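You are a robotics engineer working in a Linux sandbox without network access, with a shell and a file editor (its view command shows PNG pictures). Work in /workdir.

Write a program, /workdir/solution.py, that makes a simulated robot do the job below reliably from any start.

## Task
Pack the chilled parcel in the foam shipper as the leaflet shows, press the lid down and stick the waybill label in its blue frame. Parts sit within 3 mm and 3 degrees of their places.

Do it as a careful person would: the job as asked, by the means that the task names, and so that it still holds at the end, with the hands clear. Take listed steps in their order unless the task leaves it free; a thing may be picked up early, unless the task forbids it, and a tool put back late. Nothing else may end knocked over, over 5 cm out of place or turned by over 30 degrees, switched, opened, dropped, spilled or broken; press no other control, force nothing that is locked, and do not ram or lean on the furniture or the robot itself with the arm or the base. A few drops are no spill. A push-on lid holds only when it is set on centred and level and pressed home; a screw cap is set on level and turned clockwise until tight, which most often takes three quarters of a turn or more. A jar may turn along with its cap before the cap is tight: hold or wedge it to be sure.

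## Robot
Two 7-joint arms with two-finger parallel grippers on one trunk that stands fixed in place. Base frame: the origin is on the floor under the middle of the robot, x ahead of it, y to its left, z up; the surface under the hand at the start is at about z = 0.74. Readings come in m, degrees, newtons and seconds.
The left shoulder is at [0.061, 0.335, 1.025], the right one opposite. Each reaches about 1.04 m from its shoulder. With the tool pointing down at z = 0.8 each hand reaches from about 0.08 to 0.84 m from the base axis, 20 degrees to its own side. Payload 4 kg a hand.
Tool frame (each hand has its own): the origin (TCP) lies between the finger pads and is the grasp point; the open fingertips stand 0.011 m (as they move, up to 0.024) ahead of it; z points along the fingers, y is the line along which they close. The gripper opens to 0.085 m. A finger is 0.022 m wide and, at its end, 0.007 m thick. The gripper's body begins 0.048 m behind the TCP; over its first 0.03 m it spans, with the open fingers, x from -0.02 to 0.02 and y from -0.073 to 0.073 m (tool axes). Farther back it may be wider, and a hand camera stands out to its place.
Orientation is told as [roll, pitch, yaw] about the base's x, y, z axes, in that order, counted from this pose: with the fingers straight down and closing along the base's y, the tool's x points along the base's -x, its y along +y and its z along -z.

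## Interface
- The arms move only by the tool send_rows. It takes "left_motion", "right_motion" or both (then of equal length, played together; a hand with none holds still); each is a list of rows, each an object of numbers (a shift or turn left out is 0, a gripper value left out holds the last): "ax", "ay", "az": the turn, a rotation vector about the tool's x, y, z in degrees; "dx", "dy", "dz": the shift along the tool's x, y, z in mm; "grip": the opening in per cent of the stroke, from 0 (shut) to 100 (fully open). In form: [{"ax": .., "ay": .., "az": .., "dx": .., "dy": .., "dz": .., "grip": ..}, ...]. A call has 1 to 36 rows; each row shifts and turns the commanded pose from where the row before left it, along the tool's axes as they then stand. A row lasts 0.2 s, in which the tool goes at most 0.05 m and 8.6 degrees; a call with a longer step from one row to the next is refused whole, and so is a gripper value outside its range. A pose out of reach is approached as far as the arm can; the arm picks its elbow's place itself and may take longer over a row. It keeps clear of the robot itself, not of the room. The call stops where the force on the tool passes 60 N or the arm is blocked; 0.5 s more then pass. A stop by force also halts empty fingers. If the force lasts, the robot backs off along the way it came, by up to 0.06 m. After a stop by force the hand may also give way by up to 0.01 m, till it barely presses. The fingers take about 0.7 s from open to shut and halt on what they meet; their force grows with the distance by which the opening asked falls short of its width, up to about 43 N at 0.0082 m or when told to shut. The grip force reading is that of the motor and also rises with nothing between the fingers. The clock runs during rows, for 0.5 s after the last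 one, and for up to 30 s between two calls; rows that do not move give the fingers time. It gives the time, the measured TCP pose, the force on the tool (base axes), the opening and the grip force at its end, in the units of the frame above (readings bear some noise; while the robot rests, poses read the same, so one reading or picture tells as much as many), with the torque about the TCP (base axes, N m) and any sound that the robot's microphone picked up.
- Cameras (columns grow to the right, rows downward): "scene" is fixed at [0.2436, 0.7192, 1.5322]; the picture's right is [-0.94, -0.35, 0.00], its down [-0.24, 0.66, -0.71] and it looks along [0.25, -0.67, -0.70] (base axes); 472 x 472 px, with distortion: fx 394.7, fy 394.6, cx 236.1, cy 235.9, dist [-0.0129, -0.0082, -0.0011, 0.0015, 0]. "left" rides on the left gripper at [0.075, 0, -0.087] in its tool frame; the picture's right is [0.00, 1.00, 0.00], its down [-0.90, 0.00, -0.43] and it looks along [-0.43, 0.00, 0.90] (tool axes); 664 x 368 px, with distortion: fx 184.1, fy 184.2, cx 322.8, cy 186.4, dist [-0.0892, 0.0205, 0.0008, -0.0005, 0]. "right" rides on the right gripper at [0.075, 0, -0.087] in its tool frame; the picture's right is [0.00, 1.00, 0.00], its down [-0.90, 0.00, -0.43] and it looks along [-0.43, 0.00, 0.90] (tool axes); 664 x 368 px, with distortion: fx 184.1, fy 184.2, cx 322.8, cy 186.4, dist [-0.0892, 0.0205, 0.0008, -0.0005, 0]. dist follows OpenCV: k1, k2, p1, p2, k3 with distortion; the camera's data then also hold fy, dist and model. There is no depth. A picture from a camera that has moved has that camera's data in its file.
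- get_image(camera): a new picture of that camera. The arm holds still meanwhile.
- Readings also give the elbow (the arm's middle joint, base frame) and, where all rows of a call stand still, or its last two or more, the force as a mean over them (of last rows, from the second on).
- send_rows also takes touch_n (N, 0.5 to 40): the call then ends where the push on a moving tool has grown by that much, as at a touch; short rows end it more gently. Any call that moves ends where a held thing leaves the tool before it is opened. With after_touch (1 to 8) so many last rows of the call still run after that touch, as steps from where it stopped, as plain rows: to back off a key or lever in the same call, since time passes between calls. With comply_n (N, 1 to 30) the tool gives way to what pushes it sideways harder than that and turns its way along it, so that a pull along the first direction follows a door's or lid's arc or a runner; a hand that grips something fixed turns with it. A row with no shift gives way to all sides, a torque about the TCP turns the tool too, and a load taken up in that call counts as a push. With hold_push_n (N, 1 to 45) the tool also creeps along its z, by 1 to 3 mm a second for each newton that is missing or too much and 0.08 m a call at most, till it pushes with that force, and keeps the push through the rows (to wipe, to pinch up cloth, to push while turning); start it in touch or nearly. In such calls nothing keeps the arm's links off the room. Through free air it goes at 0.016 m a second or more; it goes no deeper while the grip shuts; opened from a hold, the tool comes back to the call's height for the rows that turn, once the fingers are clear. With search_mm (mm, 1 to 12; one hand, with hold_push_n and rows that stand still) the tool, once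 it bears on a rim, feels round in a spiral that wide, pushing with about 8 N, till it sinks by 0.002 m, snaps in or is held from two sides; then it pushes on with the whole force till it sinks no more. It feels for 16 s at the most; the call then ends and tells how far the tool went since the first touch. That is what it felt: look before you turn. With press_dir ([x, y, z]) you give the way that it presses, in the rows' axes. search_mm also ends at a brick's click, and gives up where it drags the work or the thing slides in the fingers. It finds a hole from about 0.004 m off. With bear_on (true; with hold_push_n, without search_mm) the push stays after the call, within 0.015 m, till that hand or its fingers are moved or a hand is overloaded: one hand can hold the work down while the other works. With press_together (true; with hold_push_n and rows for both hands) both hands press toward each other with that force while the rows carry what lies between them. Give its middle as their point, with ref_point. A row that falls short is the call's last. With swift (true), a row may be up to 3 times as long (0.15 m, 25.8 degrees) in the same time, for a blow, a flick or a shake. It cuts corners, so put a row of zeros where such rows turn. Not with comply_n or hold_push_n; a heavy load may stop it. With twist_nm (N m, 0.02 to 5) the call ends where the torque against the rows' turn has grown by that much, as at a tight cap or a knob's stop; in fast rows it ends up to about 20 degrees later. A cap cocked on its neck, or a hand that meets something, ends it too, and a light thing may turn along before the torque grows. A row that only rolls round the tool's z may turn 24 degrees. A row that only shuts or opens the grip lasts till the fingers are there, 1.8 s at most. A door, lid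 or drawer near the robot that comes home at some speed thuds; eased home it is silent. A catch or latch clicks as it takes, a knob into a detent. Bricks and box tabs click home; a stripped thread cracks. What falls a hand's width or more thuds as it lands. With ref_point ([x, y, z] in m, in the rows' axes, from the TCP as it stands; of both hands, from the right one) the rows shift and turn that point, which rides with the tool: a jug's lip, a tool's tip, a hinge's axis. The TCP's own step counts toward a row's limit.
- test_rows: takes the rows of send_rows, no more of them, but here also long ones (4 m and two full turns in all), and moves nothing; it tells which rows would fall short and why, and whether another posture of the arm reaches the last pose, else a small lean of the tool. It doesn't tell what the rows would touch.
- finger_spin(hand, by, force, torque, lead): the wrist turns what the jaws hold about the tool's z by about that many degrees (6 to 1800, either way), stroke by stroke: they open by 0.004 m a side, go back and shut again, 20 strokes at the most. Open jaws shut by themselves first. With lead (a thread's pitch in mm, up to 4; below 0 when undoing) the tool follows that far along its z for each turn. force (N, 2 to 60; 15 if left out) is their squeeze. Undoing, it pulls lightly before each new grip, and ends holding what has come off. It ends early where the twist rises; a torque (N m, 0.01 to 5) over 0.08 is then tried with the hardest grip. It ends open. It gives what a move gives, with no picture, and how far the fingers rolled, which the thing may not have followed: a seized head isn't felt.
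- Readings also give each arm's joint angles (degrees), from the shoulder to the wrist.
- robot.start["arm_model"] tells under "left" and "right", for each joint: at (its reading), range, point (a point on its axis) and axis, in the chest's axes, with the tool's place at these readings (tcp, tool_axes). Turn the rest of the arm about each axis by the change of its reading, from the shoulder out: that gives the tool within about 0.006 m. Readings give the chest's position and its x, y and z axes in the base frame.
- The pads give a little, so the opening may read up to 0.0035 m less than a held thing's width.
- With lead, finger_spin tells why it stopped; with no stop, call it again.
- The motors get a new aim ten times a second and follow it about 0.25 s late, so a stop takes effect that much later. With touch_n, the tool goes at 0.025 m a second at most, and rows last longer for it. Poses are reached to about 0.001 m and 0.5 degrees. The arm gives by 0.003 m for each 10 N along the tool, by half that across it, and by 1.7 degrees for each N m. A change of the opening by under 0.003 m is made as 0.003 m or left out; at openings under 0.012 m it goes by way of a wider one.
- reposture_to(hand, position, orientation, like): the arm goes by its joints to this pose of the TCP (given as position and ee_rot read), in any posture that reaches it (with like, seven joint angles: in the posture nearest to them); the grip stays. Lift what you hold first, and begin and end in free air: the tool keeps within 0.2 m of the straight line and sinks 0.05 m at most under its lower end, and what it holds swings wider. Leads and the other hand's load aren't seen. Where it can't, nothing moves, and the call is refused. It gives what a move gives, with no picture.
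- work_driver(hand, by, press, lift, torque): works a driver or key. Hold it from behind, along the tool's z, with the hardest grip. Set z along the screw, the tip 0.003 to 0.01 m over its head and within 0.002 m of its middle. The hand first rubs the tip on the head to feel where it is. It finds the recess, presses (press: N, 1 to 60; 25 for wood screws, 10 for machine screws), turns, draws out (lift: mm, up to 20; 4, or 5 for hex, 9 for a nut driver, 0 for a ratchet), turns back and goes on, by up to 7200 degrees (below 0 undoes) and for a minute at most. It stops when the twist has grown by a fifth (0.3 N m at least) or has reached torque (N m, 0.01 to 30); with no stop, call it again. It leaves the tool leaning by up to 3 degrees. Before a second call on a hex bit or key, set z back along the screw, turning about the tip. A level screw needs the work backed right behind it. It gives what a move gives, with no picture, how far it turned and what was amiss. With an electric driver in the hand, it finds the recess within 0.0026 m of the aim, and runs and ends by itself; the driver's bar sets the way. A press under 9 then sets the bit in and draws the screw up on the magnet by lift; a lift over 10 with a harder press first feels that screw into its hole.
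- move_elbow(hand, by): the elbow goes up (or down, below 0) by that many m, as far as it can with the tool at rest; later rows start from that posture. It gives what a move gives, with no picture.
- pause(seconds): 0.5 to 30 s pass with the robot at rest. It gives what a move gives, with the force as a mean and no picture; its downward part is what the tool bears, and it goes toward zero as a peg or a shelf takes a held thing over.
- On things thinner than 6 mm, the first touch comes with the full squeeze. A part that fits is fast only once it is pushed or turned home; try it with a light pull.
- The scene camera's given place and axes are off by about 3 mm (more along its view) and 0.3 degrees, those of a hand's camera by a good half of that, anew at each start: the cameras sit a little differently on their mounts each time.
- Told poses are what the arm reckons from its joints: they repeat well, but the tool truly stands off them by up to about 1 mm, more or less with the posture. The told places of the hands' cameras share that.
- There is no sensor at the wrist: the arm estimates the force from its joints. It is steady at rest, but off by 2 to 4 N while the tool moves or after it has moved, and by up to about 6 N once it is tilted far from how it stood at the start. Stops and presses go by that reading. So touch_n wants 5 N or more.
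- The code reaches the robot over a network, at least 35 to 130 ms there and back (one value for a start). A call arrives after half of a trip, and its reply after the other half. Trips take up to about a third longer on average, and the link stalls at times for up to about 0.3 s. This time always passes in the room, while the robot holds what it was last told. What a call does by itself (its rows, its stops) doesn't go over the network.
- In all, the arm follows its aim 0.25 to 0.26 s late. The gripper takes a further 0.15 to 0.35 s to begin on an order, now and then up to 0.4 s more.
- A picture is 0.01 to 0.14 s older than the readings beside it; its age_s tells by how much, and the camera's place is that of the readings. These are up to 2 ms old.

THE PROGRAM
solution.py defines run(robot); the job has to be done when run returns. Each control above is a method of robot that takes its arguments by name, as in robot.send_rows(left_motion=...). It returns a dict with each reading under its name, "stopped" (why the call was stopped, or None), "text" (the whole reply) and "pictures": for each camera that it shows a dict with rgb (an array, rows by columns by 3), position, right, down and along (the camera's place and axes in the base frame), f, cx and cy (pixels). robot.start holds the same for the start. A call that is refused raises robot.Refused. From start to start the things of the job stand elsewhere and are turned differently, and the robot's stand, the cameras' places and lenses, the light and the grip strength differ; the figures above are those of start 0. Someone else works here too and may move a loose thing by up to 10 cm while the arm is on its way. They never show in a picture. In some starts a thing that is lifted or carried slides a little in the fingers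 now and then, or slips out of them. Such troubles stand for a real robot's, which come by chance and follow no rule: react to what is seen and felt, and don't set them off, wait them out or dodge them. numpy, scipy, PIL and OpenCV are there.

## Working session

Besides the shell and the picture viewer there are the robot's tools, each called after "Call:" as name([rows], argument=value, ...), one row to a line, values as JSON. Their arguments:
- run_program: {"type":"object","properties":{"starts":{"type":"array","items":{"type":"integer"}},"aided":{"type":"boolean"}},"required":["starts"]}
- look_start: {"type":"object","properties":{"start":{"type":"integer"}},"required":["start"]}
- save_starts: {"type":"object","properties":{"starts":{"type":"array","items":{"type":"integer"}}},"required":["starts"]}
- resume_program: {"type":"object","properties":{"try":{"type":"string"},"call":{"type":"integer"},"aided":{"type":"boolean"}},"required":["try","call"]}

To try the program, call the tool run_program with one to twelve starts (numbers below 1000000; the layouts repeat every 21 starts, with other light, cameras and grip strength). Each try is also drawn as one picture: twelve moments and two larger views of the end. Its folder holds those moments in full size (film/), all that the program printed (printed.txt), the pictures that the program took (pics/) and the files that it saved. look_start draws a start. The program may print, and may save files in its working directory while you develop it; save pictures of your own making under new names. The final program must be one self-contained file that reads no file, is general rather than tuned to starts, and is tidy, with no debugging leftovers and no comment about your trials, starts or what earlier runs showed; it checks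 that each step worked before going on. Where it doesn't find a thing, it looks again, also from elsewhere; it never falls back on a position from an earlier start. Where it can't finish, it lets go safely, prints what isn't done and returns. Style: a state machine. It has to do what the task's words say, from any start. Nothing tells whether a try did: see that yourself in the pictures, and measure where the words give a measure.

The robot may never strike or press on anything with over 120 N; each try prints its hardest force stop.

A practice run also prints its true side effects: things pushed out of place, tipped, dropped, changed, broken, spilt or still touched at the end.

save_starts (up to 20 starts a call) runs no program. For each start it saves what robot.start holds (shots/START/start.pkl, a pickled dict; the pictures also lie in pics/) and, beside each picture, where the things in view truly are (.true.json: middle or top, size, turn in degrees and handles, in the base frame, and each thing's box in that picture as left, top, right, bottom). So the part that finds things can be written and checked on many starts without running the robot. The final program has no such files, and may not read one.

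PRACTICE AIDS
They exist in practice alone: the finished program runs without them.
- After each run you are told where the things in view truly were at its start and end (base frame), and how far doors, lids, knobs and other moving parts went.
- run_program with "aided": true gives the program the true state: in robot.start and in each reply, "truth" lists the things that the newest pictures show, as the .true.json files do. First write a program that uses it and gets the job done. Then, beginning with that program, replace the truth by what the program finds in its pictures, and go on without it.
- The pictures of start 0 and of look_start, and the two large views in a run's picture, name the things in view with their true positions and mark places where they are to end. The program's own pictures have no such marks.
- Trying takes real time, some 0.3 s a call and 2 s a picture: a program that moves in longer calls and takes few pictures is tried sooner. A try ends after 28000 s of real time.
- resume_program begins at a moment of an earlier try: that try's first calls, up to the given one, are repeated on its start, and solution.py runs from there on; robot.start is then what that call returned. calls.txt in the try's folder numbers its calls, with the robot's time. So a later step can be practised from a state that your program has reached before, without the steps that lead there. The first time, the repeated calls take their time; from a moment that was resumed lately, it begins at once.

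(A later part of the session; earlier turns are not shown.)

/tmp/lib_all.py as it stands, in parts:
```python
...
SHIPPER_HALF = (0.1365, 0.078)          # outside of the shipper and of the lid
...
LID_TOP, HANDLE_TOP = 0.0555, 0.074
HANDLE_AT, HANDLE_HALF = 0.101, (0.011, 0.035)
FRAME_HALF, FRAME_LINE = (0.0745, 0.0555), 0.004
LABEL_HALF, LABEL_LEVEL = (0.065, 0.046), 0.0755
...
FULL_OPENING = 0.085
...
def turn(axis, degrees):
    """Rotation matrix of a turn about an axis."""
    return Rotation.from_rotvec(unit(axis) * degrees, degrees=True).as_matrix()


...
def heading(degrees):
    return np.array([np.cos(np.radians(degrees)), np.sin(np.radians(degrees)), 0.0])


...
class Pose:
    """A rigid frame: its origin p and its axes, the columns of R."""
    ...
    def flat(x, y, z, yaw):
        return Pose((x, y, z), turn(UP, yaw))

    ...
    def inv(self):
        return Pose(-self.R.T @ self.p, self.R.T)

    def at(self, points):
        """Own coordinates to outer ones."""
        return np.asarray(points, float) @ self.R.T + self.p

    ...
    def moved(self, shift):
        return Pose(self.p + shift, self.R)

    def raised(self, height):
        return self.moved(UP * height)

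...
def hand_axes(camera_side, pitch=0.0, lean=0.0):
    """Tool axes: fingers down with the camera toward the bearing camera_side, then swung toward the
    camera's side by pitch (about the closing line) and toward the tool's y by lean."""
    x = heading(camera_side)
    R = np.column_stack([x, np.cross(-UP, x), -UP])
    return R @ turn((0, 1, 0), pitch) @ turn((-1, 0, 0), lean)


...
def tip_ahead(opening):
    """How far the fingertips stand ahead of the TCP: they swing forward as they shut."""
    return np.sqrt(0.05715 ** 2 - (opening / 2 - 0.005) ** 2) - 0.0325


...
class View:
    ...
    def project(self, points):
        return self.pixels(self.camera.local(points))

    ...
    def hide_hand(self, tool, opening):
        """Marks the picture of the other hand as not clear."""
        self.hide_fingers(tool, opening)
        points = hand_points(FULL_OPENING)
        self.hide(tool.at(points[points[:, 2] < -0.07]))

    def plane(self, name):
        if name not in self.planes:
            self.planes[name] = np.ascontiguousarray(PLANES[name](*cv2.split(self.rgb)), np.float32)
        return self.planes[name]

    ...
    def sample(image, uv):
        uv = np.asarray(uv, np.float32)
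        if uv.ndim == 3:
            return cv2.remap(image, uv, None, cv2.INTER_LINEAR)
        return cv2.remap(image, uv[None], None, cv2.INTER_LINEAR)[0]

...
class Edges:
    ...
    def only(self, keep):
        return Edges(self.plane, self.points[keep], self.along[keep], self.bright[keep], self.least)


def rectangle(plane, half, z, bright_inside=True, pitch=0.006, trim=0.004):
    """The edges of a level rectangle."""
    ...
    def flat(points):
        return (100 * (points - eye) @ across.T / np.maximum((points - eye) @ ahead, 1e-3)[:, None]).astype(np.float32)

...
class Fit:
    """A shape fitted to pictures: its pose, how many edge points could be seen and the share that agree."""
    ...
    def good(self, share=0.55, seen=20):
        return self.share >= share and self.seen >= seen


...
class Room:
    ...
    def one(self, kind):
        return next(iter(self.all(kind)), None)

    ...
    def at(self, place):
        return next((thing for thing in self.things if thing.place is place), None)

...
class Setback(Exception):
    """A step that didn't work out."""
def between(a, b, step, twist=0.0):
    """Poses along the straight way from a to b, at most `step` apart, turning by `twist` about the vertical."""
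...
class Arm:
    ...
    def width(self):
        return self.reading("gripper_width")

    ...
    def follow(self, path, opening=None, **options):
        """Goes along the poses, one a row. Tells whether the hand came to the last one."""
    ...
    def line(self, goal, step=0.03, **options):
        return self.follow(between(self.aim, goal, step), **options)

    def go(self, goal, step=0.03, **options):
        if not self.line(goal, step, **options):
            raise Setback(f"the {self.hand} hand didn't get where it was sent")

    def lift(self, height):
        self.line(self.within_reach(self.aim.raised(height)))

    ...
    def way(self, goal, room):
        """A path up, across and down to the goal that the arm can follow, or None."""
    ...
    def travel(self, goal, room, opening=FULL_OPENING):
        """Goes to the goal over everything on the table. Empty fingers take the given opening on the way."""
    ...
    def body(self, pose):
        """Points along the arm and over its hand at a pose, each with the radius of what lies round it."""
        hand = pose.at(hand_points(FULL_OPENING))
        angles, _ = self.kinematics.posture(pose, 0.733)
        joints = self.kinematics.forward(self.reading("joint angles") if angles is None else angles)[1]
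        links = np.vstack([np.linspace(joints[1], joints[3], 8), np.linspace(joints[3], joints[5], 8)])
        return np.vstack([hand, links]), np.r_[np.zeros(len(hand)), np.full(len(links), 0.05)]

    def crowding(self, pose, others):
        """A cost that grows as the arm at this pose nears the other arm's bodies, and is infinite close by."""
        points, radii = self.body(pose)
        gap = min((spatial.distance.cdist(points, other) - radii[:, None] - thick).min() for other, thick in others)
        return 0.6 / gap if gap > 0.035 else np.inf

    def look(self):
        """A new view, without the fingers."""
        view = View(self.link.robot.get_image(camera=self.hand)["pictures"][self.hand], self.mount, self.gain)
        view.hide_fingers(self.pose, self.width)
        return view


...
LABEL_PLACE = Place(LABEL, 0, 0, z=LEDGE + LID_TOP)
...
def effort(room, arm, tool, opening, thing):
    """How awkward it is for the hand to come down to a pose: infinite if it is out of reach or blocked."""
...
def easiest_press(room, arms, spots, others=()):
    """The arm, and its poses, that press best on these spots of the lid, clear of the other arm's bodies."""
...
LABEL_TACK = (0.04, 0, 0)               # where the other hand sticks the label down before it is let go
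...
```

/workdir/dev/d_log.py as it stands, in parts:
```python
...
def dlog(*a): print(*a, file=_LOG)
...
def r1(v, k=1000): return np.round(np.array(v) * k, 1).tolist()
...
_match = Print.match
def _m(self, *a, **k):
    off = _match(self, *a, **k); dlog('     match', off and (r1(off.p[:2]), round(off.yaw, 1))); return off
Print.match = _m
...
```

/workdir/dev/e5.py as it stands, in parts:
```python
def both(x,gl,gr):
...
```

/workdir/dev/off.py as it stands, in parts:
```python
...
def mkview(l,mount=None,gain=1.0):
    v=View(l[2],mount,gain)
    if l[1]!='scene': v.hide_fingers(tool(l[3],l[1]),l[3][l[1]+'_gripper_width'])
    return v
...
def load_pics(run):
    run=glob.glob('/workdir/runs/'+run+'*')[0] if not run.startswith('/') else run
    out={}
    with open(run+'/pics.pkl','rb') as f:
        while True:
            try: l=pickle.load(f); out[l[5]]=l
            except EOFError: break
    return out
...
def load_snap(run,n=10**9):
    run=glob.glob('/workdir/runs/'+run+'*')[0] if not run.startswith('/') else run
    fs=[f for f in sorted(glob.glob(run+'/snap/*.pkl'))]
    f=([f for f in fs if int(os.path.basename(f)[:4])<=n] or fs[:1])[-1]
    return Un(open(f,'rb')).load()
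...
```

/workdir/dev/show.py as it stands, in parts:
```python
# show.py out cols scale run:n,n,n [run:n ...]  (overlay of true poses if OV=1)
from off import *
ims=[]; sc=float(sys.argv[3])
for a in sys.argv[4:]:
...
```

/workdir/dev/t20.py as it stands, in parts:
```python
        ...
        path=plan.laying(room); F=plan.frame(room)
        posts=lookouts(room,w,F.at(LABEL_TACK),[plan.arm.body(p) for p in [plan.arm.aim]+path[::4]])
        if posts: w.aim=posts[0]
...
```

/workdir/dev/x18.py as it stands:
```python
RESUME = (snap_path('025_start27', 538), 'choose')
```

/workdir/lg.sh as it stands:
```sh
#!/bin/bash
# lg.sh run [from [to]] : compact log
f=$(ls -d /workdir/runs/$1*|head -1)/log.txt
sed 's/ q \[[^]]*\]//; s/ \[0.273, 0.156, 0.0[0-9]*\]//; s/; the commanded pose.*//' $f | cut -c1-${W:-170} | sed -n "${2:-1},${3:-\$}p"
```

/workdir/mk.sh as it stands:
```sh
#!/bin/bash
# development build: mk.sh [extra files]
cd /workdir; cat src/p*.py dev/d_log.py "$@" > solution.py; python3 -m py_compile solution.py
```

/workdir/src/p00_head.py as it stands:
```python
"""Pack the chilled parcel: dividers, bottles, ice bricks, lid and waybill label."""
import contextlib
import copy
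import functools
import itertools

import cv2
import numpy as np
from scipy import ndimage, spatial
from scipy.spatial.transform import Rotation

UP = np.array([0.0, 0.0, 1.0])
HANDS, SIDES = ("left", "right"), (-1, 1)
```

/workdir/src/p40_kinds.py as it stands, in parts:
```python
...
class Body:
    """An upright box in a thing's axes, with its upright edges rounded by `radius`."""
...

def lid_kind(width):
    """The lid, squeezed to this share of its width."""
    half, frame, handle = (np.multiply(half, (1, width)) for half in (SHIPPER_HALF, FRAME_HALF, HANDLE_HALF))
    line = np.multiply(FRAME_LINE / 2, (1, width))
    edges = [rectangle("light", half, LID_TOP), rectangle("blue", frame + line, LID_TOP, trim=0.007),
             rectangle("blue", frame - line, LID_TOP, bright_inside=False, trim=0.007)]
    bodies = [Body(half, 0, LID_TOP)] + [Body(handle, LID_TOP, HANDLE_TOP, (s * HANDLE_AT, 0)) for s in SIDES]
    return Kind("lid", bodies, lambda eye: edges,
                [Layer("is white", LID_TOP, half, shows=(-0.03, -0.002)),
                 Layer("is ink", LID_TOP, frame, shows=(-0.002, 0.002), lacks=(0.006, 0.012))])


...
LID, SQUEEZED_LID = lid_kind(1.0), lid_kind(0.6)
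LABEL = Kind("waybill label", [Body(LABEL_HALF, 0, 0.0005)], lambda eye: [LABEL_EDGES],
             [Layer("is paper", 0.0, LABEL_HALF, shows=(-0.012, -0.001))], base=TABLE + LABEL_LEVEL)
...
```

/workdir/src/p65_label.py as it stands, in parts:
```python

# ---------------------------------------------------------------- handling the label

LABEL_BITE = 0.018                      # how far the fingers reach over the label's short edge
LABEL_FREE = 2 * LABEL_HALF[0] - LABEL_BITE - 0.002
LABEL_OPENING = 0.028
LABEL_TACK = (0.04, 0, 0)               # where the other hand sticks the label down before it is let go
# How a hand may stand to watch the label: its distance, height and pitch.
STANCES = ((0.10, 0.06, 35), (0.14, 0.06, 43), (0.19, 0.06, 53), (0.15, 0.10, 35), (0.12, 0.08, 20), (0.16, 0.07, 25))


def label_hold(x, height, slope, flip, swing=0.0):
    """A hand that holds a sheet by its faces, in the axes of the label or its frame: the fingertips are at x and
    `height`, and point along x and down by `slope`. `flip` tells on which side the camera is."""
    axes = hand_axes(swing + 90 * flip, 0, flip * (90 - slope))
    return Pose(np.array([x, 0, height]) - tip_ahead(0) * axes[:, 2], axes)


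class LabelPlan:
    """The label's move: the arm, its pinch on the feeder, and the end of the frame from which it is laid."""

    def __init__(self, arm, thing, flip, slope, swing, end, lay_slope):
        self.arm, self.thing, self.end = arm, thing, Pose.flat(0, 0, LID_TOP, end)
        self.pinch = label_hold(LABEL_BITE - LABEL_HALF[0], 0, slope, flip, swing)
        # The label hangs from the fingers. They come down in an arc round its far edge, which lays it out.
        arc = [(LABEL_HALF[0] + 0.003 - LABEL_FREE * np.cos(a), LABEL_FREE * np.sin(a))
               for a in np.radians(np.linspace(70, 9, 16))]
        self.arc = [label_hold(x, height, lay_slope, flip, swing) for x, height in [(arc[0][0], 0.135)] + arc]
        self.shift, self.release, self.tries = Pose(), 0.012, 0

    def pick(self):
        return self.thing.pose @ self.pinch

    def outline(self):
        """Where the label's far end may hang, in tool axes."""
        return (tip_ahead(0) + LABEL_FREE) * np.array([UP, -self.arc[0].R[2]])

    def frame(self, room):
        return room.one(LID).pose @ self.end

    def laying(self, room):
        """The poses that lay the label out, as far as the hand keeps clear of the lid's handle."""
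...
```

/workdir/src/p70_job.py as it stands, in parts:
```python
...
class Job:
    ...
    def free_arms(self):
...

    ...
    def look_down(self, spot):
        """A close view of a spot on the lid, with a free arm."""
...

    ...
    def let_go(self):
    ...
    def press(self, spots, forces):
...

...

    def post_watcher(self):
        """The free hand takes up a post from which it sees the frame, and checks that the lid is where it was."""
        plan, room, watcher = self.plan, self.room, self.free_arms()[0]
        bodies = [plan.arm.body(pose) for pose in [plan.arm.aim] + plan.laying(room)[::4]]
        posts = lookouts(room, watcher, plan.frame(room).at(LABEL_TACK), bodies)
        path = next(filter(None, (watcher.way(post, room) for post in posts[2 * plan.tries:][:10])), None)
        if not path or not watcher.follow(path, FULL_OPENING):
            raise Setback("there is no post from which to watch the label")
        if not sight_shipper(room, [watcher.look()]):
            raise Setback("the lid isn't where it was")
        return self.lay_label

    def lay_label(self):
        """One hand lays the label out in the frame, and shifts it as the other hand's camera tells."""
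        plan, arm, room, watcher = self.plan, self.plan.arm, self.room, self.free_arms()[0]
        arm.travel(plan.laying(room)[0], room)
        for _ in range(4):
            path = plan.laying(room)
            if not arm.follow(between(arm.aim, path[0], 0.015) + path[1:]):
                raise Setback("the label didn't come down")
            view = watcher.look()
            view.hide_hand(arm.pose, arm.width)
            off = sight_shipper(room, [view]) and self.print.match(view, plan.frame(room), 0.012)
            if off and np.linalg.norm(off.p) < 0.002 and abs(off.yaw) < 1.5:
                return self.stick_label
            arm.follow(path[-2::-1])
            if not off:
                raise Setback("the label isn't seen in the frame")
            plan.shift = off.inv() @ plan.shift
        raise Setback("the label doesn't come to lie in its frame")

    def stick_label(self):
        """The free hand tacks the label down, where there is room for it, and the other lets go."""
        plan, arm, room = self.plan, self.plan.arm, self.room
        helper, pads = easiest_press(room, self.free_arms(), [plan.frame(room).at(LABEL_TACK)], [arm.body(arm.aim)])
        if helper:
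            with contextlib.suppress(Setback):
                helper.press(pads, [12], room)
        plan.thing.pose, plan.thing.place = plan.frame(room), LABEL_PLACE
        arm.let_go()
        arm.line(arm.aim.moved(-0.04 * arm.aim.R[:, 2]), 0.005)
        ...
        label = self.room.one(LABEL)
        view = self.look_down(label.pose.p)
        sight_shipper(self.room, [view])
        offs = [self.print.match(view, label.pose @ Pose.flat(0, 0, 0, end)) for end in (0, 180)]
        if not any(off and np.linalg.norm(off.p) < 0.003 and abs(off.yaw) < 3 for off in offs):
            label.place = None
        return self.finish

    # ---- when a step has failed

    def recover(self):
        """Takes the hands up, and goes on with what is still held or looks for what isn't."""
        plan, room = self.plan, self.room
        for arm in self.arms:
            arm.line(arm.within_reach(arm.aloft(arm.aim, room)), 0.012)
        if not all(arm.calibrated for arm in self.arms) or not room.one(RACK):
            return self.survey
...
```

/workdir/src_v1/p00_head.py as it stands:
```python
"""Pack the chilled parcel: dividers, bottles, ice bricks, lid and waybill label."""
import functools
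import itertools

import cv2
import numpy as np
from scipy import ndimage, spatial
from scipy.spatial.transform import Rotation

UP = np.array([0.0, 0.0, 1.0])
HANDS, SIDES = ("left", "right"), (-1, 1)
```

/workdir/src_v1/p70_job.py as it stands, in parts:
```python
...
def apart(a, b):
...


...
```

```bash
cd /workdir && python3 - <<'E'
import re
p='src/p65_label.py'
open(p,'w').write('''

# ---------------------------------------------------------------- handling the label

LABEL_BITE = 0.018                      # how far the fingers reach over the label's short edge
LABEL_OPENING = 0.028
PANEL = 2 * LABEL_HALF[0] / 3           # the label bends much like three stiff panels on springy hinges
FAR_EDGE, FAR_PANEL = Pose((LABEL_HALF[0], 0, 0)), (LABEL_HALF[0] - PANEL / 2, 0, 0)
# The far panel's rise in degrees while it is steered, while it is checked, and once the glue has taken.
STEEP, SHALLOW, LAID = 28, 12, -20
# How a hand may stand to watch the label: its distance, height and pitch.
STANCES = ((0.10, 0.06, 35), (0.14, 0.06, 43), (0.19, 0.06, 53), (0.15, 0.10, 35), (0.12, 0.08, 20), (0.16, 0.07, 25))


def label_hold(x, height, slope, flip, swing):
    """A hand that holds a sheet by its faces, in the axes of the label or its frame: the fingertips are at x and
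    `height`, and the pads slope down along x. `flip` tells the camera's side; `swing` turns the pads in their plane."""
    axes = hand_axes(90 * flip, 0, flip * (90 - slope)) @ turn((0, 1, 0), swing)
    return Pose(np.array([x, 0, height]) - tip_ahead(0) * axes[:, 2], axes)


class LabelPlan:
    """The label's move: the arm, its pinch on the feeder, and the end of the frame from which it is laid."""

    def __init__(self, arm, thing, flip, swing, pinch_slope, end, slope):
        self.arm, self.thing, self.flip, self.swing, self.slope = arm, thing, flip, swing, slope
        self.pinch = label_hold(LABEL_BITE - LABEL_HALF[0], 0, pinch_slope, flip, swing)
        self.end, self.hanging = Pose.flat(0, 0, LID_TOP, end), 44 + slope / 2
        self.shift, self.release, self.tries = Pose(), 0.012, 0

    def pick(self):
        return self.thing.pose @ self.pinch

    def outline(self):
        """Where the label's far end may hang, in tool axes."""
        down = -label_hold(0, 0, self.slope, self.flip, self.swing).R[2]
        return (tip_ahead(0) + 3 * PANEL - LABEL_BITE) * np.array([UP, down])

    def frame(self, room):
        return room.one(LID).pose @ self.end

    def laying(self, room, rise):
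        """The hand's pose while the label rests on its far edge and the far panel rises by this angle.
        Below 0 that panel lies flat, and the middle one comes down."""
        lengths = np.array([PANEL - LABEL_BITE, PANEL, PANEL])
        slopes = np.radians([self.slope, (self.slope + 2 * rise) / 3 + 5, max(rise, 0)])
        x, height = LABEL_HALF[0] - lengths @ np.cos(slopes), lengths @ np.sin(slopes)
        return self.frame(room) @ self.shift @ label_hold(x, height, self.slope, self.flip, self.swing)

    def arc(self, room, first, last):
        return [self.laying(room, rise) for rise in np.linspace(first, last, int(abs(first - last) / 4) + 2)]


def label_plan(room, arms):
    """The easiest way to take the label to its frame, or None."""
    label, best, least = room.one(LABEL), None, np.inf
    for arm, flip, swing in itertools.product(arms, SIDES, (0, 12, -12, 24, -24, 36, -36)):
        pinches, lays = [], []
        for slope in (15, 25, 35, 45):
            tool = LabelPlan(arm, label, flip, swing, slope, 0, 44).pick()
            cost = sum(effort(room, arm, tool.moved(-back * label.pose.R[:, 0]), LABEL_OPENING, label) for back in (0, 0.03))
            pinches.append((cost / 2 + (slope / 15) ** 2, slope))
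        for end, slope in itertools.product((0, 180), range(44, 81, 6)):
            plan = LabelPlan(arm, label, flip, swing, 15, end, slope)
            cost = sum(effort(room, arm, plan.laying(room, rise), plan.release, label) for rise in (plan.hanging, LAID))
            lays.append((cost / 2 + slope / 4, end, slope))
        cost = min(pinches)[0] + min(lays)[0] + abs(swing) / 2
        if cost < least:
            best, least = LabelPlan(arm, label, flip, swing, min(pinches)[1], *min(lays)[1:]), cost
    return best


def lookouts(room, arm, frame, others):
    """Poses from which the arm's camera sees the label's far panel, clear of the other arm's bodies, the best first."""
    options = []
    for side, (distance, height, pitch) in itertools.product(range(75, 286, 15), STANCES):
        pose = frame @ Pose(FAR_PANEL - distance * heading(side) + height * UP, hand_axes(side, pitch))
        cost = effort(room, arm, pose, FULL_OPENING, None) + 50 * (distance + height) + abs(side - 180) / 30
        if np.isfinite(cost):
            options.append((cost + arm.crowding(pose, others), pose))
    return [pose for cost, pose in sorted(options, key=lambda option: option[0]) if np.isfinite(cost)]


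def sight_frame(view, last):
    """The pose of the blue frame, from its far end in this view; None if it isn't about where it was."""
    edges = [line.only(line.points[:, 0] > 0.03) for line in frame_lines(0.0, pitch=0.003)]
    fit = Fit(lambda eye: edges, last, [view], reaches=(7, 4, 2, 2))
    return fit.pose if fit.good() and apart(fit.pose, last) < 0.008 else None


def ink(view, pose, half):
    """The print on a flat patch, one value a millimetre: how much darker it is than its paper."""
    xs, ys = (np.arange(-round(1000 * h), round(1000 * h) + 1) / 1000 for h in half)
    uv = view.project(pose.at(np.stack(np.meshgrid(xs, ys, [0.0], indexing="ij"), -1)[:, :, 0]))
    light = cv2.GaussianBlur(view.sample(np.ascontiguousarray(view.rgb[..., 2]), uv), (0, 0), 1.0) + 1
    paper = cv2.morphologyEx(light, cv2.MORPH_CLOSE, np.ones((17, 17)))
    return (1 - light / paper) * cv2.erode(view.sample(view.clear, uv), np.ones((5, 5)))


class Print:
    """The print on the label's far panel, as a view shows it on the label at a known pose."""

    HALF = np.array([PANEL / 2, LABEL_HALF[1]]) - 0.002

    def __init__(self, view, pose):
        self.ink = ink(view, pose @ Pose(FAR_PANEL), self.HALF)

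    def match(self, view, last, rise=0.0):
        """The pose that the label will take in the axes of the frame, which was last seen at `last`, if its far
        panel is let down from about this rise. None if the view doesn't show both."""
        frame = sight_frame(view, last)
        if not frame:
            return None

        def scores(x, y, yaw, rise, reach=0.0):
            panel = Pose.flat(x / 1000, y / 1000, 0, yaw) @ FAR_EDGE @ Pose(R=turn((0, 1, 0), rise)) @ Pose((-PANEL / 2, 0, 0))
            return cv2.matchTemplate(ink(view, frame @ panel, self.HALF + (0, reach)), self.ink, cv2.TM_CCOEFF_NORMED)[0]

        grid = list(itertools.product(range(-27, 28, 3), range(-15, 16, 5)))
        rough = np.array([scores(x, 0, yaw, rise, 0.03) for x, yaw in grid])
        node, y = np.unravel_index(rough.argmax(), rough.shape)
        start = np.array([grid[node][0], y - 30, grid[node][1], rise])
        simplex = start + np.vstack([np.zeros(4), np.diag([1.5, 1, 2, 5])])
        best = optimize.minimize(lambda x: -scores(*x)[0], start, method="Nelder-Mead",
                                 options={"initial_simplex": simplex, "xatol": 0.05})
        return Pose.flat(*best.x[:2] / 1000, 0, best.x[2]) if best.fun < -0.7 else None
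''')
p='src/p00_head.py'; s=open(p).read(); s=s.replace("from scipy import ndimage, spatial","from scipy import ndimage, optimize, spatial"); open(p,'w').write(s)
p='src/p40_kinds.py'; s=open(p).read()
old=s[s.index('def lid_kind(width):'):s.index('    bodies = [Body(half, 0, LID_TOP)]')]
new='''def frame_lines(z, width=1.0, pitch=0.006):
    """The outer and inner edges of the lid's blue frame."""
    return [rectangle("blue", np.add(FRAME_HALF, side * FRAME_LINE / 2) * (1, width), z, side > 0, pitch, 0.007) for side in SIDES]


def lid_kind(width):
    """The lid, squeezed to this share of its width."""
    half, frame, handle = (np.multiply(half, (1, width)) for half in (SHIPPER_HALF, FRAME_HALF, HANDLE_HALF))
    edges = [rectangle("light", half, LID_TOP)] + frame_lines(LID_TOP, width)
'''
s=s.replace(old,new); open(p,'w').write(s)
p='src/p70_job.py'; s=open(p).read()
old=s[s.index('    def post_watcher(self):'):s.index('    # ---- when a step has failed')]
new='''    def post_watcher(self):
        """The free hand takes up a post from which it sees the frame, and checks that the lid is where it was."""
        plan, room, watcher = self.plan, self.room, self.free_arms()[0]
        bodies = [plan.arm.body(pose) for pose in [plan.arm.aim] + plan.arc(room, plan.hanging + 20, LAID)[::6]]
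        posts = lookouts(room, watcher, plan.frame(room), bodies)
        path = next(filter(None, (watcher.way(post, room) for post in posts[2 * plan.tries:][:10])), None)
        if not path or not watcher.follow(path, FULL_OPENING):
            raise Setback("there is no post from which to watch the label")
        if not sight_frame(watcher.look(), plan.frame(room)):
            raise Setback("the lid isn't where it was")
        return self.lay_label

    def steer_label(self, rise):
        """Slides the label on its far edge till the watcher sees it in line with the frame. Tells whether it is."""
        plan, arm, room, watcher = self.plan, self.plan.arm, self.room, self.free_arms()[0]
        for _ in range(5):
            view = watcher.look()
            view.hide_hand(arm.pose, arm.width)
            off = self.print.match(view, plan.frame(room), rise)
            if not off or np.linalg.norm(off.p) < 0.001 and abs(off.yaw) < 1:
                return bool(off)
            plan.shift = off.inv() @ plan.shift
            arm.line(plan.laying(room, rise), 0.003)
        return False

    def lay_label(self):
        """Sets the hanging label down on its far edge, where the glue doesn't take yet, and steers it into place."""
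        plan, arm, room = self.plan, self.plan.arm, self.room
        arc = plan.arc(room, plan.hanging, STEEP)
        arm.travel(arc[0].raised(0.03), room)
        if not arm.follow(between(arm.aim, arc[0], 0.01) + arc[1:]) or not self.steer_label(STEEP):
            plan.shift = Pose()
            raise Setback("the label isn't seen in line with its frame")
        return self.stick_label

    def stick_label(self):
        """Lays the label out for good. The free hand tacks it down, where there is room, and the other lets go."""
        plan, arm, room = self.plan, self.plan.arm, self.room
        arm.follow(plan.arc(room, STEEP, SHALLOW))
        self.steer_label(SHALLOW)
        arm.follow(plan.arc(room, SHALLOW, LAID))
        helper, pads = easiest_press(room, self.free_arms(), [plan.frame(room).at(FAR_PANEL)], [arm.body(arm.aim)])
        if helper:
            with contextlib.suppress(Setback):
                helper.press(pads, [12], room)
        plan.thing.pose, plan.thing.place = plan.frame(room), LABEL_PLACE
        arm.let_go()
        arm.line(arm.aim.moved(-0.04 * arm.aim.R[:, 2]), 0.005)
        arm.lift(0.06)
        return self.choose

    def press_label(self):
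        spots = [(x, y, 0) for x in (0.026, 0.052, 0, -0.026, -0.052) for y in (0, 0.034, -0.034)]
        self.press(self.room.one(LABEL).pose.at(spots), itertools.repeat(12))
        self.pressed.add(LABEL)
        return self.inspect_lid

    def inspect_label(self):
        """Checks that the label lies in its frame. One that is stuck amiss can only be told of."""
        label = self.room.one(LABEL)
        off = self.print.match(self.look_down(label.pose.p), label.pose)
        if not off or np.linalg.norm(off.p) > 0.003 or abs(off.yaw) > 3:
            label.place = None
        return self.finish

'''
s=s.replace(old,new); open(p,'w').write(s)
E
cat dev/t17.py
```

```text
from off import *
import t5
def room_of(s):
    room=t5.true_room(s); rack=room.one(RACK); 
    room.furniture+=[(rack.pose@LEAFLET_FOOT@Pose((x,0,0)),[LEAFLET]) for x in (0.05,NEXT_LEAFLET_AT)]+[(rack.pose,NEXT_STATIONS+[BACK_WALL])]
    return room
if __name__=='__main__':
  for s in range(20):
    link=Link(t5.FakeRobot(s)); arms=[Arm(link,h) for h in HANDS]; room=room_of(s); sh=room.one(SHIPPER); t0=time.process_time()
    if not room.one(LABEL): print(s,'no label'); continue
    room.things=[t for t in room.things if t.kind in (SHIPPER,LID,LABEL,RACK)]
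    lid=room.one(LID); lid.pose=sh.pose@LID_PLACE.pose; lid.place=LID_PLACE
    plan=label_plan(room,arms); t1=time.process_time()
    if not plan: print(s,'NO PLAN'); continue
    w=[a for a in arms if a is not plan.arm][0]
    plan.arm.aim=plan.arm.within_reach(plan.pick().moved(-0.03*plan.thing.pose.R[:,0]).raised(0.19)); w.aim=w.rest
    path=plan.laying(room)
    bodies=[plan.arm.body(p) for p in [plan.arm.aim]+path[::4]]
    posts=lookouts(room,w,plan.frame(room).at(LABEL_TACK),bodies); t2=time.process_time()
    F=plan.frame(room)
    if posts: w.aim=posts[0]
    h,pads=easiest_press(room,[w],[F.at(LABEL_TACK)],[plan.arm.body(path[-1])]); t3=time.process_time()
    slope=lambda p:np.degrees(np.arcsin(-p.R[2,2]))
    print(s,plan.arm.hand,'lab',plan.thing.pose.p[:2].round(2),'sh',sh.pose.p[:2].round(2),'pinch %.0f lay %.0f dir %.0f n%d'%(slope(plan.pinch),slope(path[0]),F.yaw,len(path)),'posts',len(posts),posts and (F.local(posts[0].p)[:2].round(2).tolist(),round(0.6/w.crowding(posts[0],bodies),3)),
          'tack',h and (round(wrap(bearing(pads[0].R[:,0])-F.yaw)),round(np.degrees(np.arcsin(pads[0].R[2,0]))),round(0.6/w.crowding(pads[0],[plan.arm.body(path[-1])]),3)),'t %.1f %.1f %.1f'%(t1-t0,t2-t1,t3-t2))
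```

```bash
cd /workdir/dev && python3 - <<'E'
s=open('t17.py').read()
s=s.replace("path=plan.laying(room)","path=plan.arc(room,plan.hanging+20,LAID)").replace("path[::4]","path[::6]").replace("plan.frame(room).at(LABEL_TACK),bodies","plan.frame(room),bodies").replace("LABEL_TACK","FAR_PANEL")
s=s.replace("'pinch %.0f lay %.0f dir %.0f n%d'%(slope(plan.pinch),slope(path[0]),F.yaw,len(path))","'pinch %.0f lay %.0f swing %d dir %.0f'%(slope(plan.pinch),plan.slope,plan.swing,F.yaw)")
open('t17.py','w').write(s)
s=open('t20.py').read()
s=s.replace("path=plan.laying(room)","path=plan.arc(room,plan.hanging+20,LAID)").replace("path[::4]","path[::6]").replace("F.at(LABEL_TACK),[plan.arm.body(p)","F,[plan.arm.body(p)").replace("LABEL_TACK","FAR_PANEL")
open('t20.py','w').write(s)
E
cat > t23.py <<'E'
from off import *
P=load_pics('033'); S=load_snap('032_start27',552); Q=load_pics('032')
n=[n for n,l in Q.items() if l[0]=='sight_label'][0]
l=Q[n]; a=[a for a in S['arms'] if a.hand==l[1]][0]
pr=Print(mkview(l,a.mount,a.gain),S['room'].dispenser)
F=S['room'].one(LID).pose@S['plan'].end
for n,r in ((555,28),(557,28),(561,28),(565,28),(565,12),(569,12),(573,12),(577,0)):
    l=P[n]; a=[a for a in S['arms'] if a.hand==l[1]][0]; t=time.process_time()
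    m=pr.match(mkview(l,a.mount,a.gain),F,r); print(n,m and (m.p*1000,m.yaw),time.process_time()-t)
E
python3 t23.py; python3 t17.py
```

```text
555 None 0.4705348709999999
557 None 0.018885046999999933
561 (array([ 8.5251, -1.6035,  0.    ]), -0.3268396943166512) 0.41511897
565 (array([ 7.4461, -0.8406,  0.    ]), -0.3338592479770832) 0.43017986499999994
565 (array([ 7.4725, -0.7925,  0.    ]), -0.3673624701501532) 0.43926704800000005
569 (array([ 5.5296, -1.4984,  0.    ]), -0.25839763839367436) 0.41581030900000027
573 (array([ 4.0966, -0.9827,  0.    ]), -0.4042074389113869) 0.36742054999999985
577 (array([ 2.658 , -1.4693,  0.    ]), 0.04620556688621054) 0.26852277299999994
0 right lab [ 0.73 -0.32] sh [ 0.57 -0.09] pinch 35 lay 44 swing 0 dir 89 posts 53 ([0.18, -0.0], np.float64(0.114)) tack (0, -30, np.float64(0.075)) t 0.6 0.4 0.1
1 right lab [ 0.72 -0.23] sh [ 0.44 -0.02] pinch 15 lay 50 swing 0 dir -1 posts 23 ([0.11, 0.12], np.float64(0.101)) tack (30, -30, np.float64(0.053)) t 0.7 0.2 0.1
2 right lab [ 0.74 -0.23] sh [0.56 0.03] pinch 15 lay 44 swing 0 dir 93 posts 54 ([0.18, -0.0], np.float64(0.114)) tack (0, -30, np.float64(0.075)) t 0.6 0.4 0.1
3 right lab [ 0.72 -0.24] sh [0.48 0.08] pinch 15 lay 44 swing 0 dir 4 posts 25 ([0.11, 0.12], np.float64(0.112)) tack (0, -30, np.float64(0.075)) t 0.7 0.3 0.2
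4 right lab [ 0.74 -0.22] sh [0.56 0.03] pinch 15 lay 44 swing 0 dir 90 posts 52 ([0.18, -0.0], np.float64(0.114)) tack (0, -30, np.float64(0.075)) t 0.7 0.4 0.2
5 right lab [ 0.71 -0.32] sh [ 0.54 -0.03] pinch 15 lay 44 swing 0 dir 85 posts 52 ([0.18, -0.0], np.float64(0.114)) tack (0, -30, np.float64(0.075)) t 0.7 0.4 0.2
6 right lab [ 0.78 -0.37] sh [ 0.62 -0.15] pinch 15 lay 44 swing 0 dir 93 posts 53 ([0.18, -0.0], np.float64(0.114)) tack (0, -30, np.float64(0.075)) t 0.6 0.4 0.1
7 right lab [ 0.78 -0.39] sh [ 0.54 -0.13] pinch 15 lay 44 swing 0 dir 91 posts 55 ([0.18, -0.0], np.float64(0.114)) tack (0, -30, np.float64(0.075)) t 0.6 0.5 0.2
8 right lab [ 0.7  -0.43] sh [ 0.4  -0.18] pinch 25 lay 50 swing 0 dir -155 posts 7 ([0.08, -0.15], np.float64(0.064)) tack None t 0.7 0.2 0.2
9 right lab [ 0.73 -0.29] sh [ 0.4 -0. ] pinch 15 lay 56 swing 0 dir -176 posts 3 ([0.04, -0.19], np.float64(0.105)) tack (0, -30, np.float64(0.059)) t 0.7 0.2 0.2
10 right lab [ 0.74 -0.31] sh [ 0.42 -0.08] pinch 15 lay 56 swing 0 dir -174 posts 8 ([0.12, -0.14], np.float64(0.073)) tack (0, -30, np.float64(0.059)) t 0.7 0.3 0.2
11 right lab [ 0.77 -0.37] sh [ 0.58 -0.06] pinch 25 lay 44 swing 0 dir 93 posts 55 ([0.18, -0.0], np.float64(0.114)) tack (0, -30, np.float64(0.075)) t 0.6 0.4 0.2
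12 right lab [ 0.78 -0.25] sh [0.5  0.02] pinch 15 lay 44 swing 0 dir -13 posts 17 ([0.08, 0.14], np.float64(0.088)) tack (0, -15, np.float64(0.05)) t 0.7 0.2 0.2
13 right lab [ 0.72 -0.39] sh [ 0.58 -0.07] pinch 15 lay 44 swing 0 dir 85 posts 51 ([0.18, 0.0], np.float64(0.114)) tack (0, -30, np.float64(0.075)) t 0.6 0.4 0.2
14 right lab [ 0.77 -0.39] sh [ 0.5 -0.1] pinch 15 lay 44 swing 0 dir 89 posts 52 ([0.18, -0.0], np.float64(0.114)) tack (0, -30, np.float64(0.075)) t 0.6 0.4 0.1
15 right lab [ 0.78 -0.26] sh [0.58 0.02] pinch 15 lay 44 swing 0 dir 92 posts 53 ([0.18, -0.0], np.float64(0.114)) tack (0, -30, np.float64(0.075)) t 0.6 0.4 0.1
16 right lab [ 0.73 -0.4 ] sh [ 0.58 -0.13] pinch 15 lay 44 swing 0 dir 89 posts 52 ([0.18, -0.0], np.float64(0.114)) tack (0, -30, np.float64(0.075)) t 0.5 0.3 0.1
17 right lab [ 0.74 -0.24] sh [0.56 0.04] pinch 15 lay 44 swing 0 dir 90 posts 53 ([0.18, -0.0], np.float64(0.114)) tack (0, -30, np.float64(0.075)) t 0.6 0.4 0.1
18 right lab [ 0.76 -0.33] sh [ 0.48 -0.04] pinch 15 lay 44 swing 0 dir 9 posts 30 ([0.14, 0.1], np.float64(0.112)) tack (0, -15, np.float64(0.05)) t 0.6 0.2 0.1
19 right lab [ 0.73 -0.34] sh [ 0.63 -0.02] pinch 15 lay 44 swing 0 dir 91 posts 52 ([0.18, -0.0], np.float64(0.114)) tack (0, -30, np.float64(0.075)) t 0.5 0.4 0.1
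```

```bash
cd /workdir && python3 - <<'E'
s=open('dev/d_log.py').read()
s=s.replace("""def _m(self, *a, **k):
    off = _match(self, *a, **k); dlog('     match', off and (r1(off.p[:2]), round(off.yaw, 1))); return off""","""_minimize = optimize.minimize
class optimize:
    @staticmethod
    def minimize(*a, **k):
        r = _minimize(*a, **k); dlog('     match', np.round(r.x, 1).tolist(), round(float(-r.fun), 2)); return r
def _m(self, *a, **k):
    return _match(self, *a, **k)""")
open('dev/d_log.py','w').write(s)
E
./mk.sh dev/x18.py
```

```text
(no output)
```

Call:
resume_program(try="025_start27", call=538, aided=true)

```text
start 27: the program ran to its end; ended at 844 s after 88 calls; force stops 0; side effects: none; picture: runs/034_start27/film.png
truly, at the start (base frame, m): foam shipper middle [0.619, -0.153, 0.771], turned -87.0 degrees; long divider middle [0.813, -0.12, 0.767], turned -90.0 degrees; short divider middle [0.775, -0.12, 0.767], turned -90.0 degrees; short divider middle [0.737, -0.12, 0.767], turned -90.0 degrees; chilli sauce bottle middle [0.399, -0.287, 0.779], turned 169.0 degrees; honey bottle middle [0.464, -0.171, 0.779], turned -19.0 degrees; chilli sauce bottle middle [0.658, -0.412, 0.779], turned 99.0 degrees; chilli sauce bottle middle [0.543, -0.43, 0.779], turned -73.0 degrees; honey bottle middle [0.828, -0.491, 0.779], turned -152.0 degrees; chilli sauce bottle middle [0.361, -0.427, 0.779], turned -17.0 degrees; ice brick middle [0.866, 0.241, 0.774], turned -117.0 degrees; ice brick middle [0.67, 0.292, 0.774], turned -37.0 degrees; ice brick middle [0.742, 0.261, 0.774], turned -73.0 degrees; ice brick middle [0.472, 0.24, 0.774], turned 10.0 degrees; foam lid middle [0.675, 0.131, 0.777], turned 0.0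 degrees; waybill label middle [0.778, -0.365, 0.815], turned -84.0 degrees
truly, at the end (base frame, m): foam shipper middle [0.623, -0.152, 0.771], turned -87.0 degrees; foam lid middle [0.624, -0.153, 0.831], turned -87.0 degrees; waybill label middle [0.623, -0.15, 0.85], turned 2.0 degrees; post cap middle [0.405, 0.489, 0.747], turned -90.0 degrees; post cap middle [0.405, 0.545, 0.747], turned -90.0 degrees; code plate middle [0.525, 0.624, 0.763], turned -90.0 degrees; shelf divider middle [0.64, 0.492, 0.768], turned -90.0 degrees; shelf divider middle [0.64, 0.532, 0.768], turned -90.0 degrees; shelf divider middle [0.64, 0.572, 0.768], turned -90.0 degrees; platen roller middle [0.545, -0.67, 0.755], turned -90.0 degrees; shelf divider middle [0.64, 0.612, 0.768], turned -90.0 degrees; print head middle [0.605, -0.65, 0.765], turned -90.0 degrees; shelf divider middle [0.64, 0.652, 0.768], turned -90.0 degrees; roll cover middle [0.71, -0.645, 0.785], turned -90.0 degrees
The parcel is packed, shut and labelled.
```

```bash
cd /workdir && W=190 ./lg.sh 034 | head -75
```

```text
== choose #538 t688.7 
== sight_label #538 t688.7 
  #540 t691.0 send_ r n8 [0.6872, -0.3751, 0.8734] F [-1.2, -0.5, 0.4] w 0.0851 0.1 
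  #541 t691.9 send_ r n2 [0.6888, -0.375, 0.8759] F [-1.1, 0.8, -0.4] w 0.0851 0.1 
  #542 pic right | label-lid [218.6, 146.2, -16.0] yaw -87.0 tilt 0 z [0.815, 0.816] lid tilt 0 | lid true-believed [-0.1, -0.3, 0.0]
== pinch_label #542 t691.9 
  #544 t698.6 send_ r n25 [0.678, -0.3745, 0.8224] F [-0.2, -0.6, 1.8] w 0.0285 0.2 
  #545 t700.6 send_ r n7 [0.708, -0.3724, 0.8223] F [-3.2, -0.3, 0.4] w 0.0285 0.0 
  #546 t702.0 send_ r n1 [0.7087, -0.3722, 0.8279] F [-0.7, 0.9, 4.3] w 0.0003 37.7 
  #547 t704.1 send_ r n8 [0.7074, -0.3718, 0.8525] F [-1.9, 1.1, -2.0] w 0.0003 36.9 
  #548 t707.1 send_ r n12 [0.6784, -0.375, 1.0122] F [-1.4, -1.2, -2.0] w 0.0003 37.3 
  #549 pic right | label-lid [-220.6, -105.0, 145.0] yaw -87.0 tilt 37 z [0.943, 1.01] lid tilt 0 | lid true-believed [-0.1, -0.3, 0.0]
== post_watcher #549 t707.1 
  #551 t711.8 send_ l n18 [0.6126, 0.0294, 0.9091] F [-1.4, -1.5, 2.5] w 0.0851 0.0 
  #552 pic left | label-lid [-220.6, -106.0, 146.0] yaw -87.0 tilt 36 z [0.943, 1.01] lid tilt 0 | lid true-believed [-0.1, -0.3, 0.0]
     fit[sight_frame] share 1.00 n129 shift [-1.0, 1.5, 0.0] turn 0.2
== lay_label #552 t711.8 
  #554 t716.1 send_ r n18 [0.6219, -0.1608, 0.9926] F [-0.2, -0.1, 0.9] w 0.0003 37.3 
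  #555 t719.7 send_ r n15 [0.6235, -0.1965, 0.9313] F [-3.3, 0.0, 1.1] w 0.0003 37.8 
  #556 pic left | label-lid [14.0, -0.7, 58.0] yaw -1.0 tilt 38 z [0.85, 0.927] lid tilt 0 | lid true-believed [-0.1, -0.3, 0.0]
     fit[sight_frame] share 1.00 n129 shift [-1.3, 1.1, 0.0] turn 0.0
     match [0.9, -2.1, -0.3, 28.1] 0.97
  #557 t721.0 send_ r n2 [0.6215, -0.197, 0.9319] F [-1.2, 0.4, 1.0] w 0.0003 37.7 
  #558 pic left | label-lid [13.1, 1.3, 58.0] yaw -1.0 tilt 38 z [0.85, 0.928] lid tilt 0 | lid true-believed [-0.1, -0.3, 0.0]
     fit[sight_frame] share 1.00 n129 shift [-1.3, 1.2, 0.0] turn 0.0
     match [0.2, 0.3, -0.4, 27.3] 0.96
== stick_label #558 t721.0 
  #559 t723.4 send_ r n7 [0.6223, -0.206, 0.9128] F [-1.2, 0.7, 1.8] w 0.0003 37.0 
  #560 pic left | label-lid [9.0, 0.5, 48.0] yaw -1.0 tilt 27 z [0.85, 0.909] lid tilt 0 | lid true-believed [-0.1, -0.3, 0.0]
     fit[sight_frame] share 1.00 n129 shift [-1.3, 1.2, 0.0] turn 0.0
     match [0.2, -0.4, -0.5, 11.8] 0.95
  #561 t726.5 send_ r n11 [0.6223, -0.2114, 0.8889] F [0.1, -0.8, 1.3] w 0.0003 38.0 
  #563 t734.0 send_ l n33 [0.6182, -0.0981, 0.9064] F [0.0, -1.4, 1.8] w 0.0 36.1 
  #564 t735.8 send_ l n6 [0.6192, -0.0976, 0.8776] F [-1.4, -3.3, 2.4] w 0.0 36.3 
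  #565 t738.3 send_ l n10 [0.6193, -0.0986, 0.8703] F [-2.3, -2.0, 9.9] w 0.0 35.2 
  #566 t739.7 send_ l n4 [0.6184, -0.0981, 0.9058] F [-2.2, -0.6, 2.0] w 0.0 36.3 
  #567 t740.9 send_ r n1 [0.6222, -0.2114, 0.8891] F [0.4, -0.8, 0.3] w 0.012 0.0 
  #568 t743.2 send_ r n9 [0.6235, -0.2402, 0.9171] F [-0.4, 0.8, -3.3] w 0.012 0.1 
  #569 t744.4 send_ r n3 [0.6241, -0.2402, 0.9767] F [-0.9, -0.6, -0.2] w 0.012 0.1 
== choose #569 t744.4 
== press_label #569 t744.4 
  #571 t748.7 send_ l n17 [0.421, 0.4506, 1.0191] F [-0.6, -1.2, 0.9] w 0.0851 0.0 
  #573 t750.7 send_ r n7 [0.6202, -0.127, 0.904] F [0.0, -0.4, -0.4] w 0.0 36.0 
  #574 t752.5 send_ r n6 [0.6204, -0.1276, 0.8764] F [-1.2, -0.8, 1.7] w 0.0 35.7 
  #575 t755.1 send_ r n10 [0.6212, -0.1272, 0.8741] F [-4.0, -2.6, 12.4] w 0.0 34.5 
  #576 t756.4 send_ r n4 [0.6204, -0.1269, 0.9021] F [-0.7, 0.3, -0.8] w 0.0 35.5 
  #577 t758.2 send_ r n6 [0.5858, -0.1302, 0.8761] F [0.5, 0.1, 2.1] w 0.0 36.3 
  #578 t760.8 send_ r n10 [0.5863, -0.1294, 0.8735] F [-0.7, 0.7, 11.5] w 0.0 34.5 
  #579 t762.1 send_ r n4 [0.5862, -0.1297, 0.9032] F [-0.5, -0.8, 0.0] w 0.0 36.1 
  #580 t764.1 send_ r n7 [0.6532, -0.126, 0.8757] F [0.4, 0.5, 1.8] w 0.0 36.1 
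  #581 t766.7 send_ r n10 [0.6541, -0.1257, 0.8697] F [0.0, -0.2, 9.0] w 0.0 34.8 
  #582 t768.0 send_ r n4 [0.6537, -0.1264, 0.9024] F [-1.2, 1.1, -1.1] w 0.0 36.0 
  #583 t770.0 send_ r n7 [0.6182, -0.1019, 0.8757] F [-0.2, -1.1, 3.7] w 0.0 36.2 
  #584 t772.5 send_ r n10 [0.6185, -0.1007, 0.8698] F [-0.7, -0.4, 10.0] w 0.0 35.9 
  #585 t773.9 send_ r n4 [0.6181, -0.1018, 0.9046] F [1.0, 0.6, -0.5] w 0.0 36.5 
  #586 t775.7 send_ r n6 [0.5845, -0.103, 0.8753] F [-0.7, 0.2, 1.6] w 0.0 35.8 
  #587 t778.2 send_ r n10 [0.5849, -0.1029, 0.8673] F [-2.3, 0.3, 10.6] w 0.0 34.5 
  #588 t779.6 send_ r n4 [0.5848, -0.103, 0.903] F [-0.3, 0.3, 1.2] w 0.0 36.1 
  #589 t781.6 send_ r n7 [0.652, -0.1008, 0.8758] F [0.4, 1.1, 2.2] w 0.0 36.4 
  #590 t784.1 send_ r n10 [0.6536, -0.1001, 0.8679] F [-1.2, 0.7, 10.4] w 0.0 35.0 
  #591 t785.5 send_ r n4 [0.6525, -0.1001, 0.903] F [-0.2, 0.0, -0.4] w 0.0 35.2 
  #592 t787.5 send_ r n7 [0.6212, -0.1545, 0.8759] F [-0.6, 0.0, 1.1] w 0.0 36.2 
  #593 t790.0 send_ r n10 [0.622, -0.154, 0.8743] F [-2.5, -1.7, 12.6] w 0.0 35.1 
  #594 t791.4 send_ r n4 [0.6213, -0.154, 0.9009] F [-1.1, -0.7, -1.7] w 0.0 35.6 
  #595 t793.2 send_ r n6 [0.5867, -0.1561, 0.8756] F [0.5, 0.8, 2.0] w 0.0 36.3 
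  #596 t795.7 send_ r n10 [0.5876, -0.1556, 0.869] F [-1.4, -2.4, 11.3] w 0.0 34.8 
  #597 t797.1 send_ r n4 [0.5866, -0.1558, 0.9041] F [-1.1, 0.4, 0.0] w 0.0 36.1 
  #598 t799.1 send_ r n7 [0.6555, -0.1523, 0.876] F [-0.4, 0.1, 1.2] w 0.0 36.0 
  #599 t801.6 send_ r n10 [0.6564, -0.1521, 0.8704] F [-0.7, -1.2, 11.6] w 0.0 35.3 
  #600 t803.0 send_ r n4 [0.6553, -0.1522, 0.902] F [1.3, 0.8, -0.5] w 0.0 36.7 
  #601 t805.0 send_ r n7 [0.6222, -0.1797, 0.8753] F [0.5, -0.2, 1.5] w 0.0 36.4 
  #602 t807.5 send_ r n10 [0.6232, -0.1799, 0.8735] F [-0.7, -0.6, 12.2] w 0.0 35.5 
  #603 t808.9 send_ r n4 [0.6224, -0.1801, 0.902] F [0.5, 1.4, -0.1] w 0.0 35.7 
  #604 t810.7 send_ r n6 [0.5881, -0.1809, 0.8758] F [-1.4, -1.1, 1.1] w 0.0 35.8 
  #605 t813.2 send_ r n10 [0.5892, -0.1806, 0.8689] F [-2.1, -0.3, 10.6] w 0.0 34.8 
```

```bash
cd /workdir && W=190 ./lg.sh 034 | tail -18; cd dev && python3 show.py a 2 1.3 034:560,$(../lg.sh 034 | grep "pic" | tail -1 | sed 's/ *#\([0-9]*\).*/\1/')
```

```text
  #614 t830.8 send_ r n10 [0.5901, -0.2071, 0.8675] F [-1.6, 0.0, 9.9] w 0.0 34.5 
  #615 t832.1 send_ r n4 [0.5902, -0.2074, 0.9033] F [-0.8, -1.4, 0.1] w 0.0 36.3 
  #616 t834.1 send_ r n7 [0.6572, -0.2034, 0.8761] F [0.7, 0.2, 2.2] w 0.0 36.2 
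  #617 t836.6 send_ r n10 [0.6579, -0.2036, 0.868] F [0.1, -0.7, 10.1] w 0.0 34.8 
  #618 t838.0 send_ r n4 [0.6575, -0.2034, 0.9037] F [-1.0, 0.5, -0.8] w 0.0 36.2 
== inspect_lid #618 t838.0 
  #620 t839.5 send_ r n4 [0.5909, -0.1554, 0.9495] F [-0.6, -0.2, 1.1] w 0.0851 0.0 
  #621 pic right | label-lid [3.0, 0.8, 19.0] yaw -1.0 tilt 0 z [0.85, 0.85] lid tilt 0 | lid true-believed [2.9, 0.7, 0.0]
     fit[inspect_lid] share 1.00 n309 shift [3.6, 0.6, -1.1] turn 0.2
== choose #621 t839.5 
== inspect_label #621 t839.5 
  #623 t840.6 send_ r n2 [0.5945, -0.1543, 0.9497] F [-2.3, -0.2, 1.7] w 0.0851 0.0 
  #624 pic right | label-lid [3.0, 0.9, 19.0] yaw -1.0 tilt 0 z [0.85, 0.85] lid tilt 0 | lid true-believed [-0.7, 0.2, -0.0]
     fit[sight_frame] share 1.00 n129 shift [-0.4, 0.3, 0.0] turn 0.1
     match [3.0, 0.1, -0.3, -0.3] 0.97
== finish #624 t840.6 
  #626 t843.6 send_ r n9 [0.4183, -0.4488, 1.0205] F [0.2, 0.8, 1.4] w 0.0851 0.0 
== end t843.6
```

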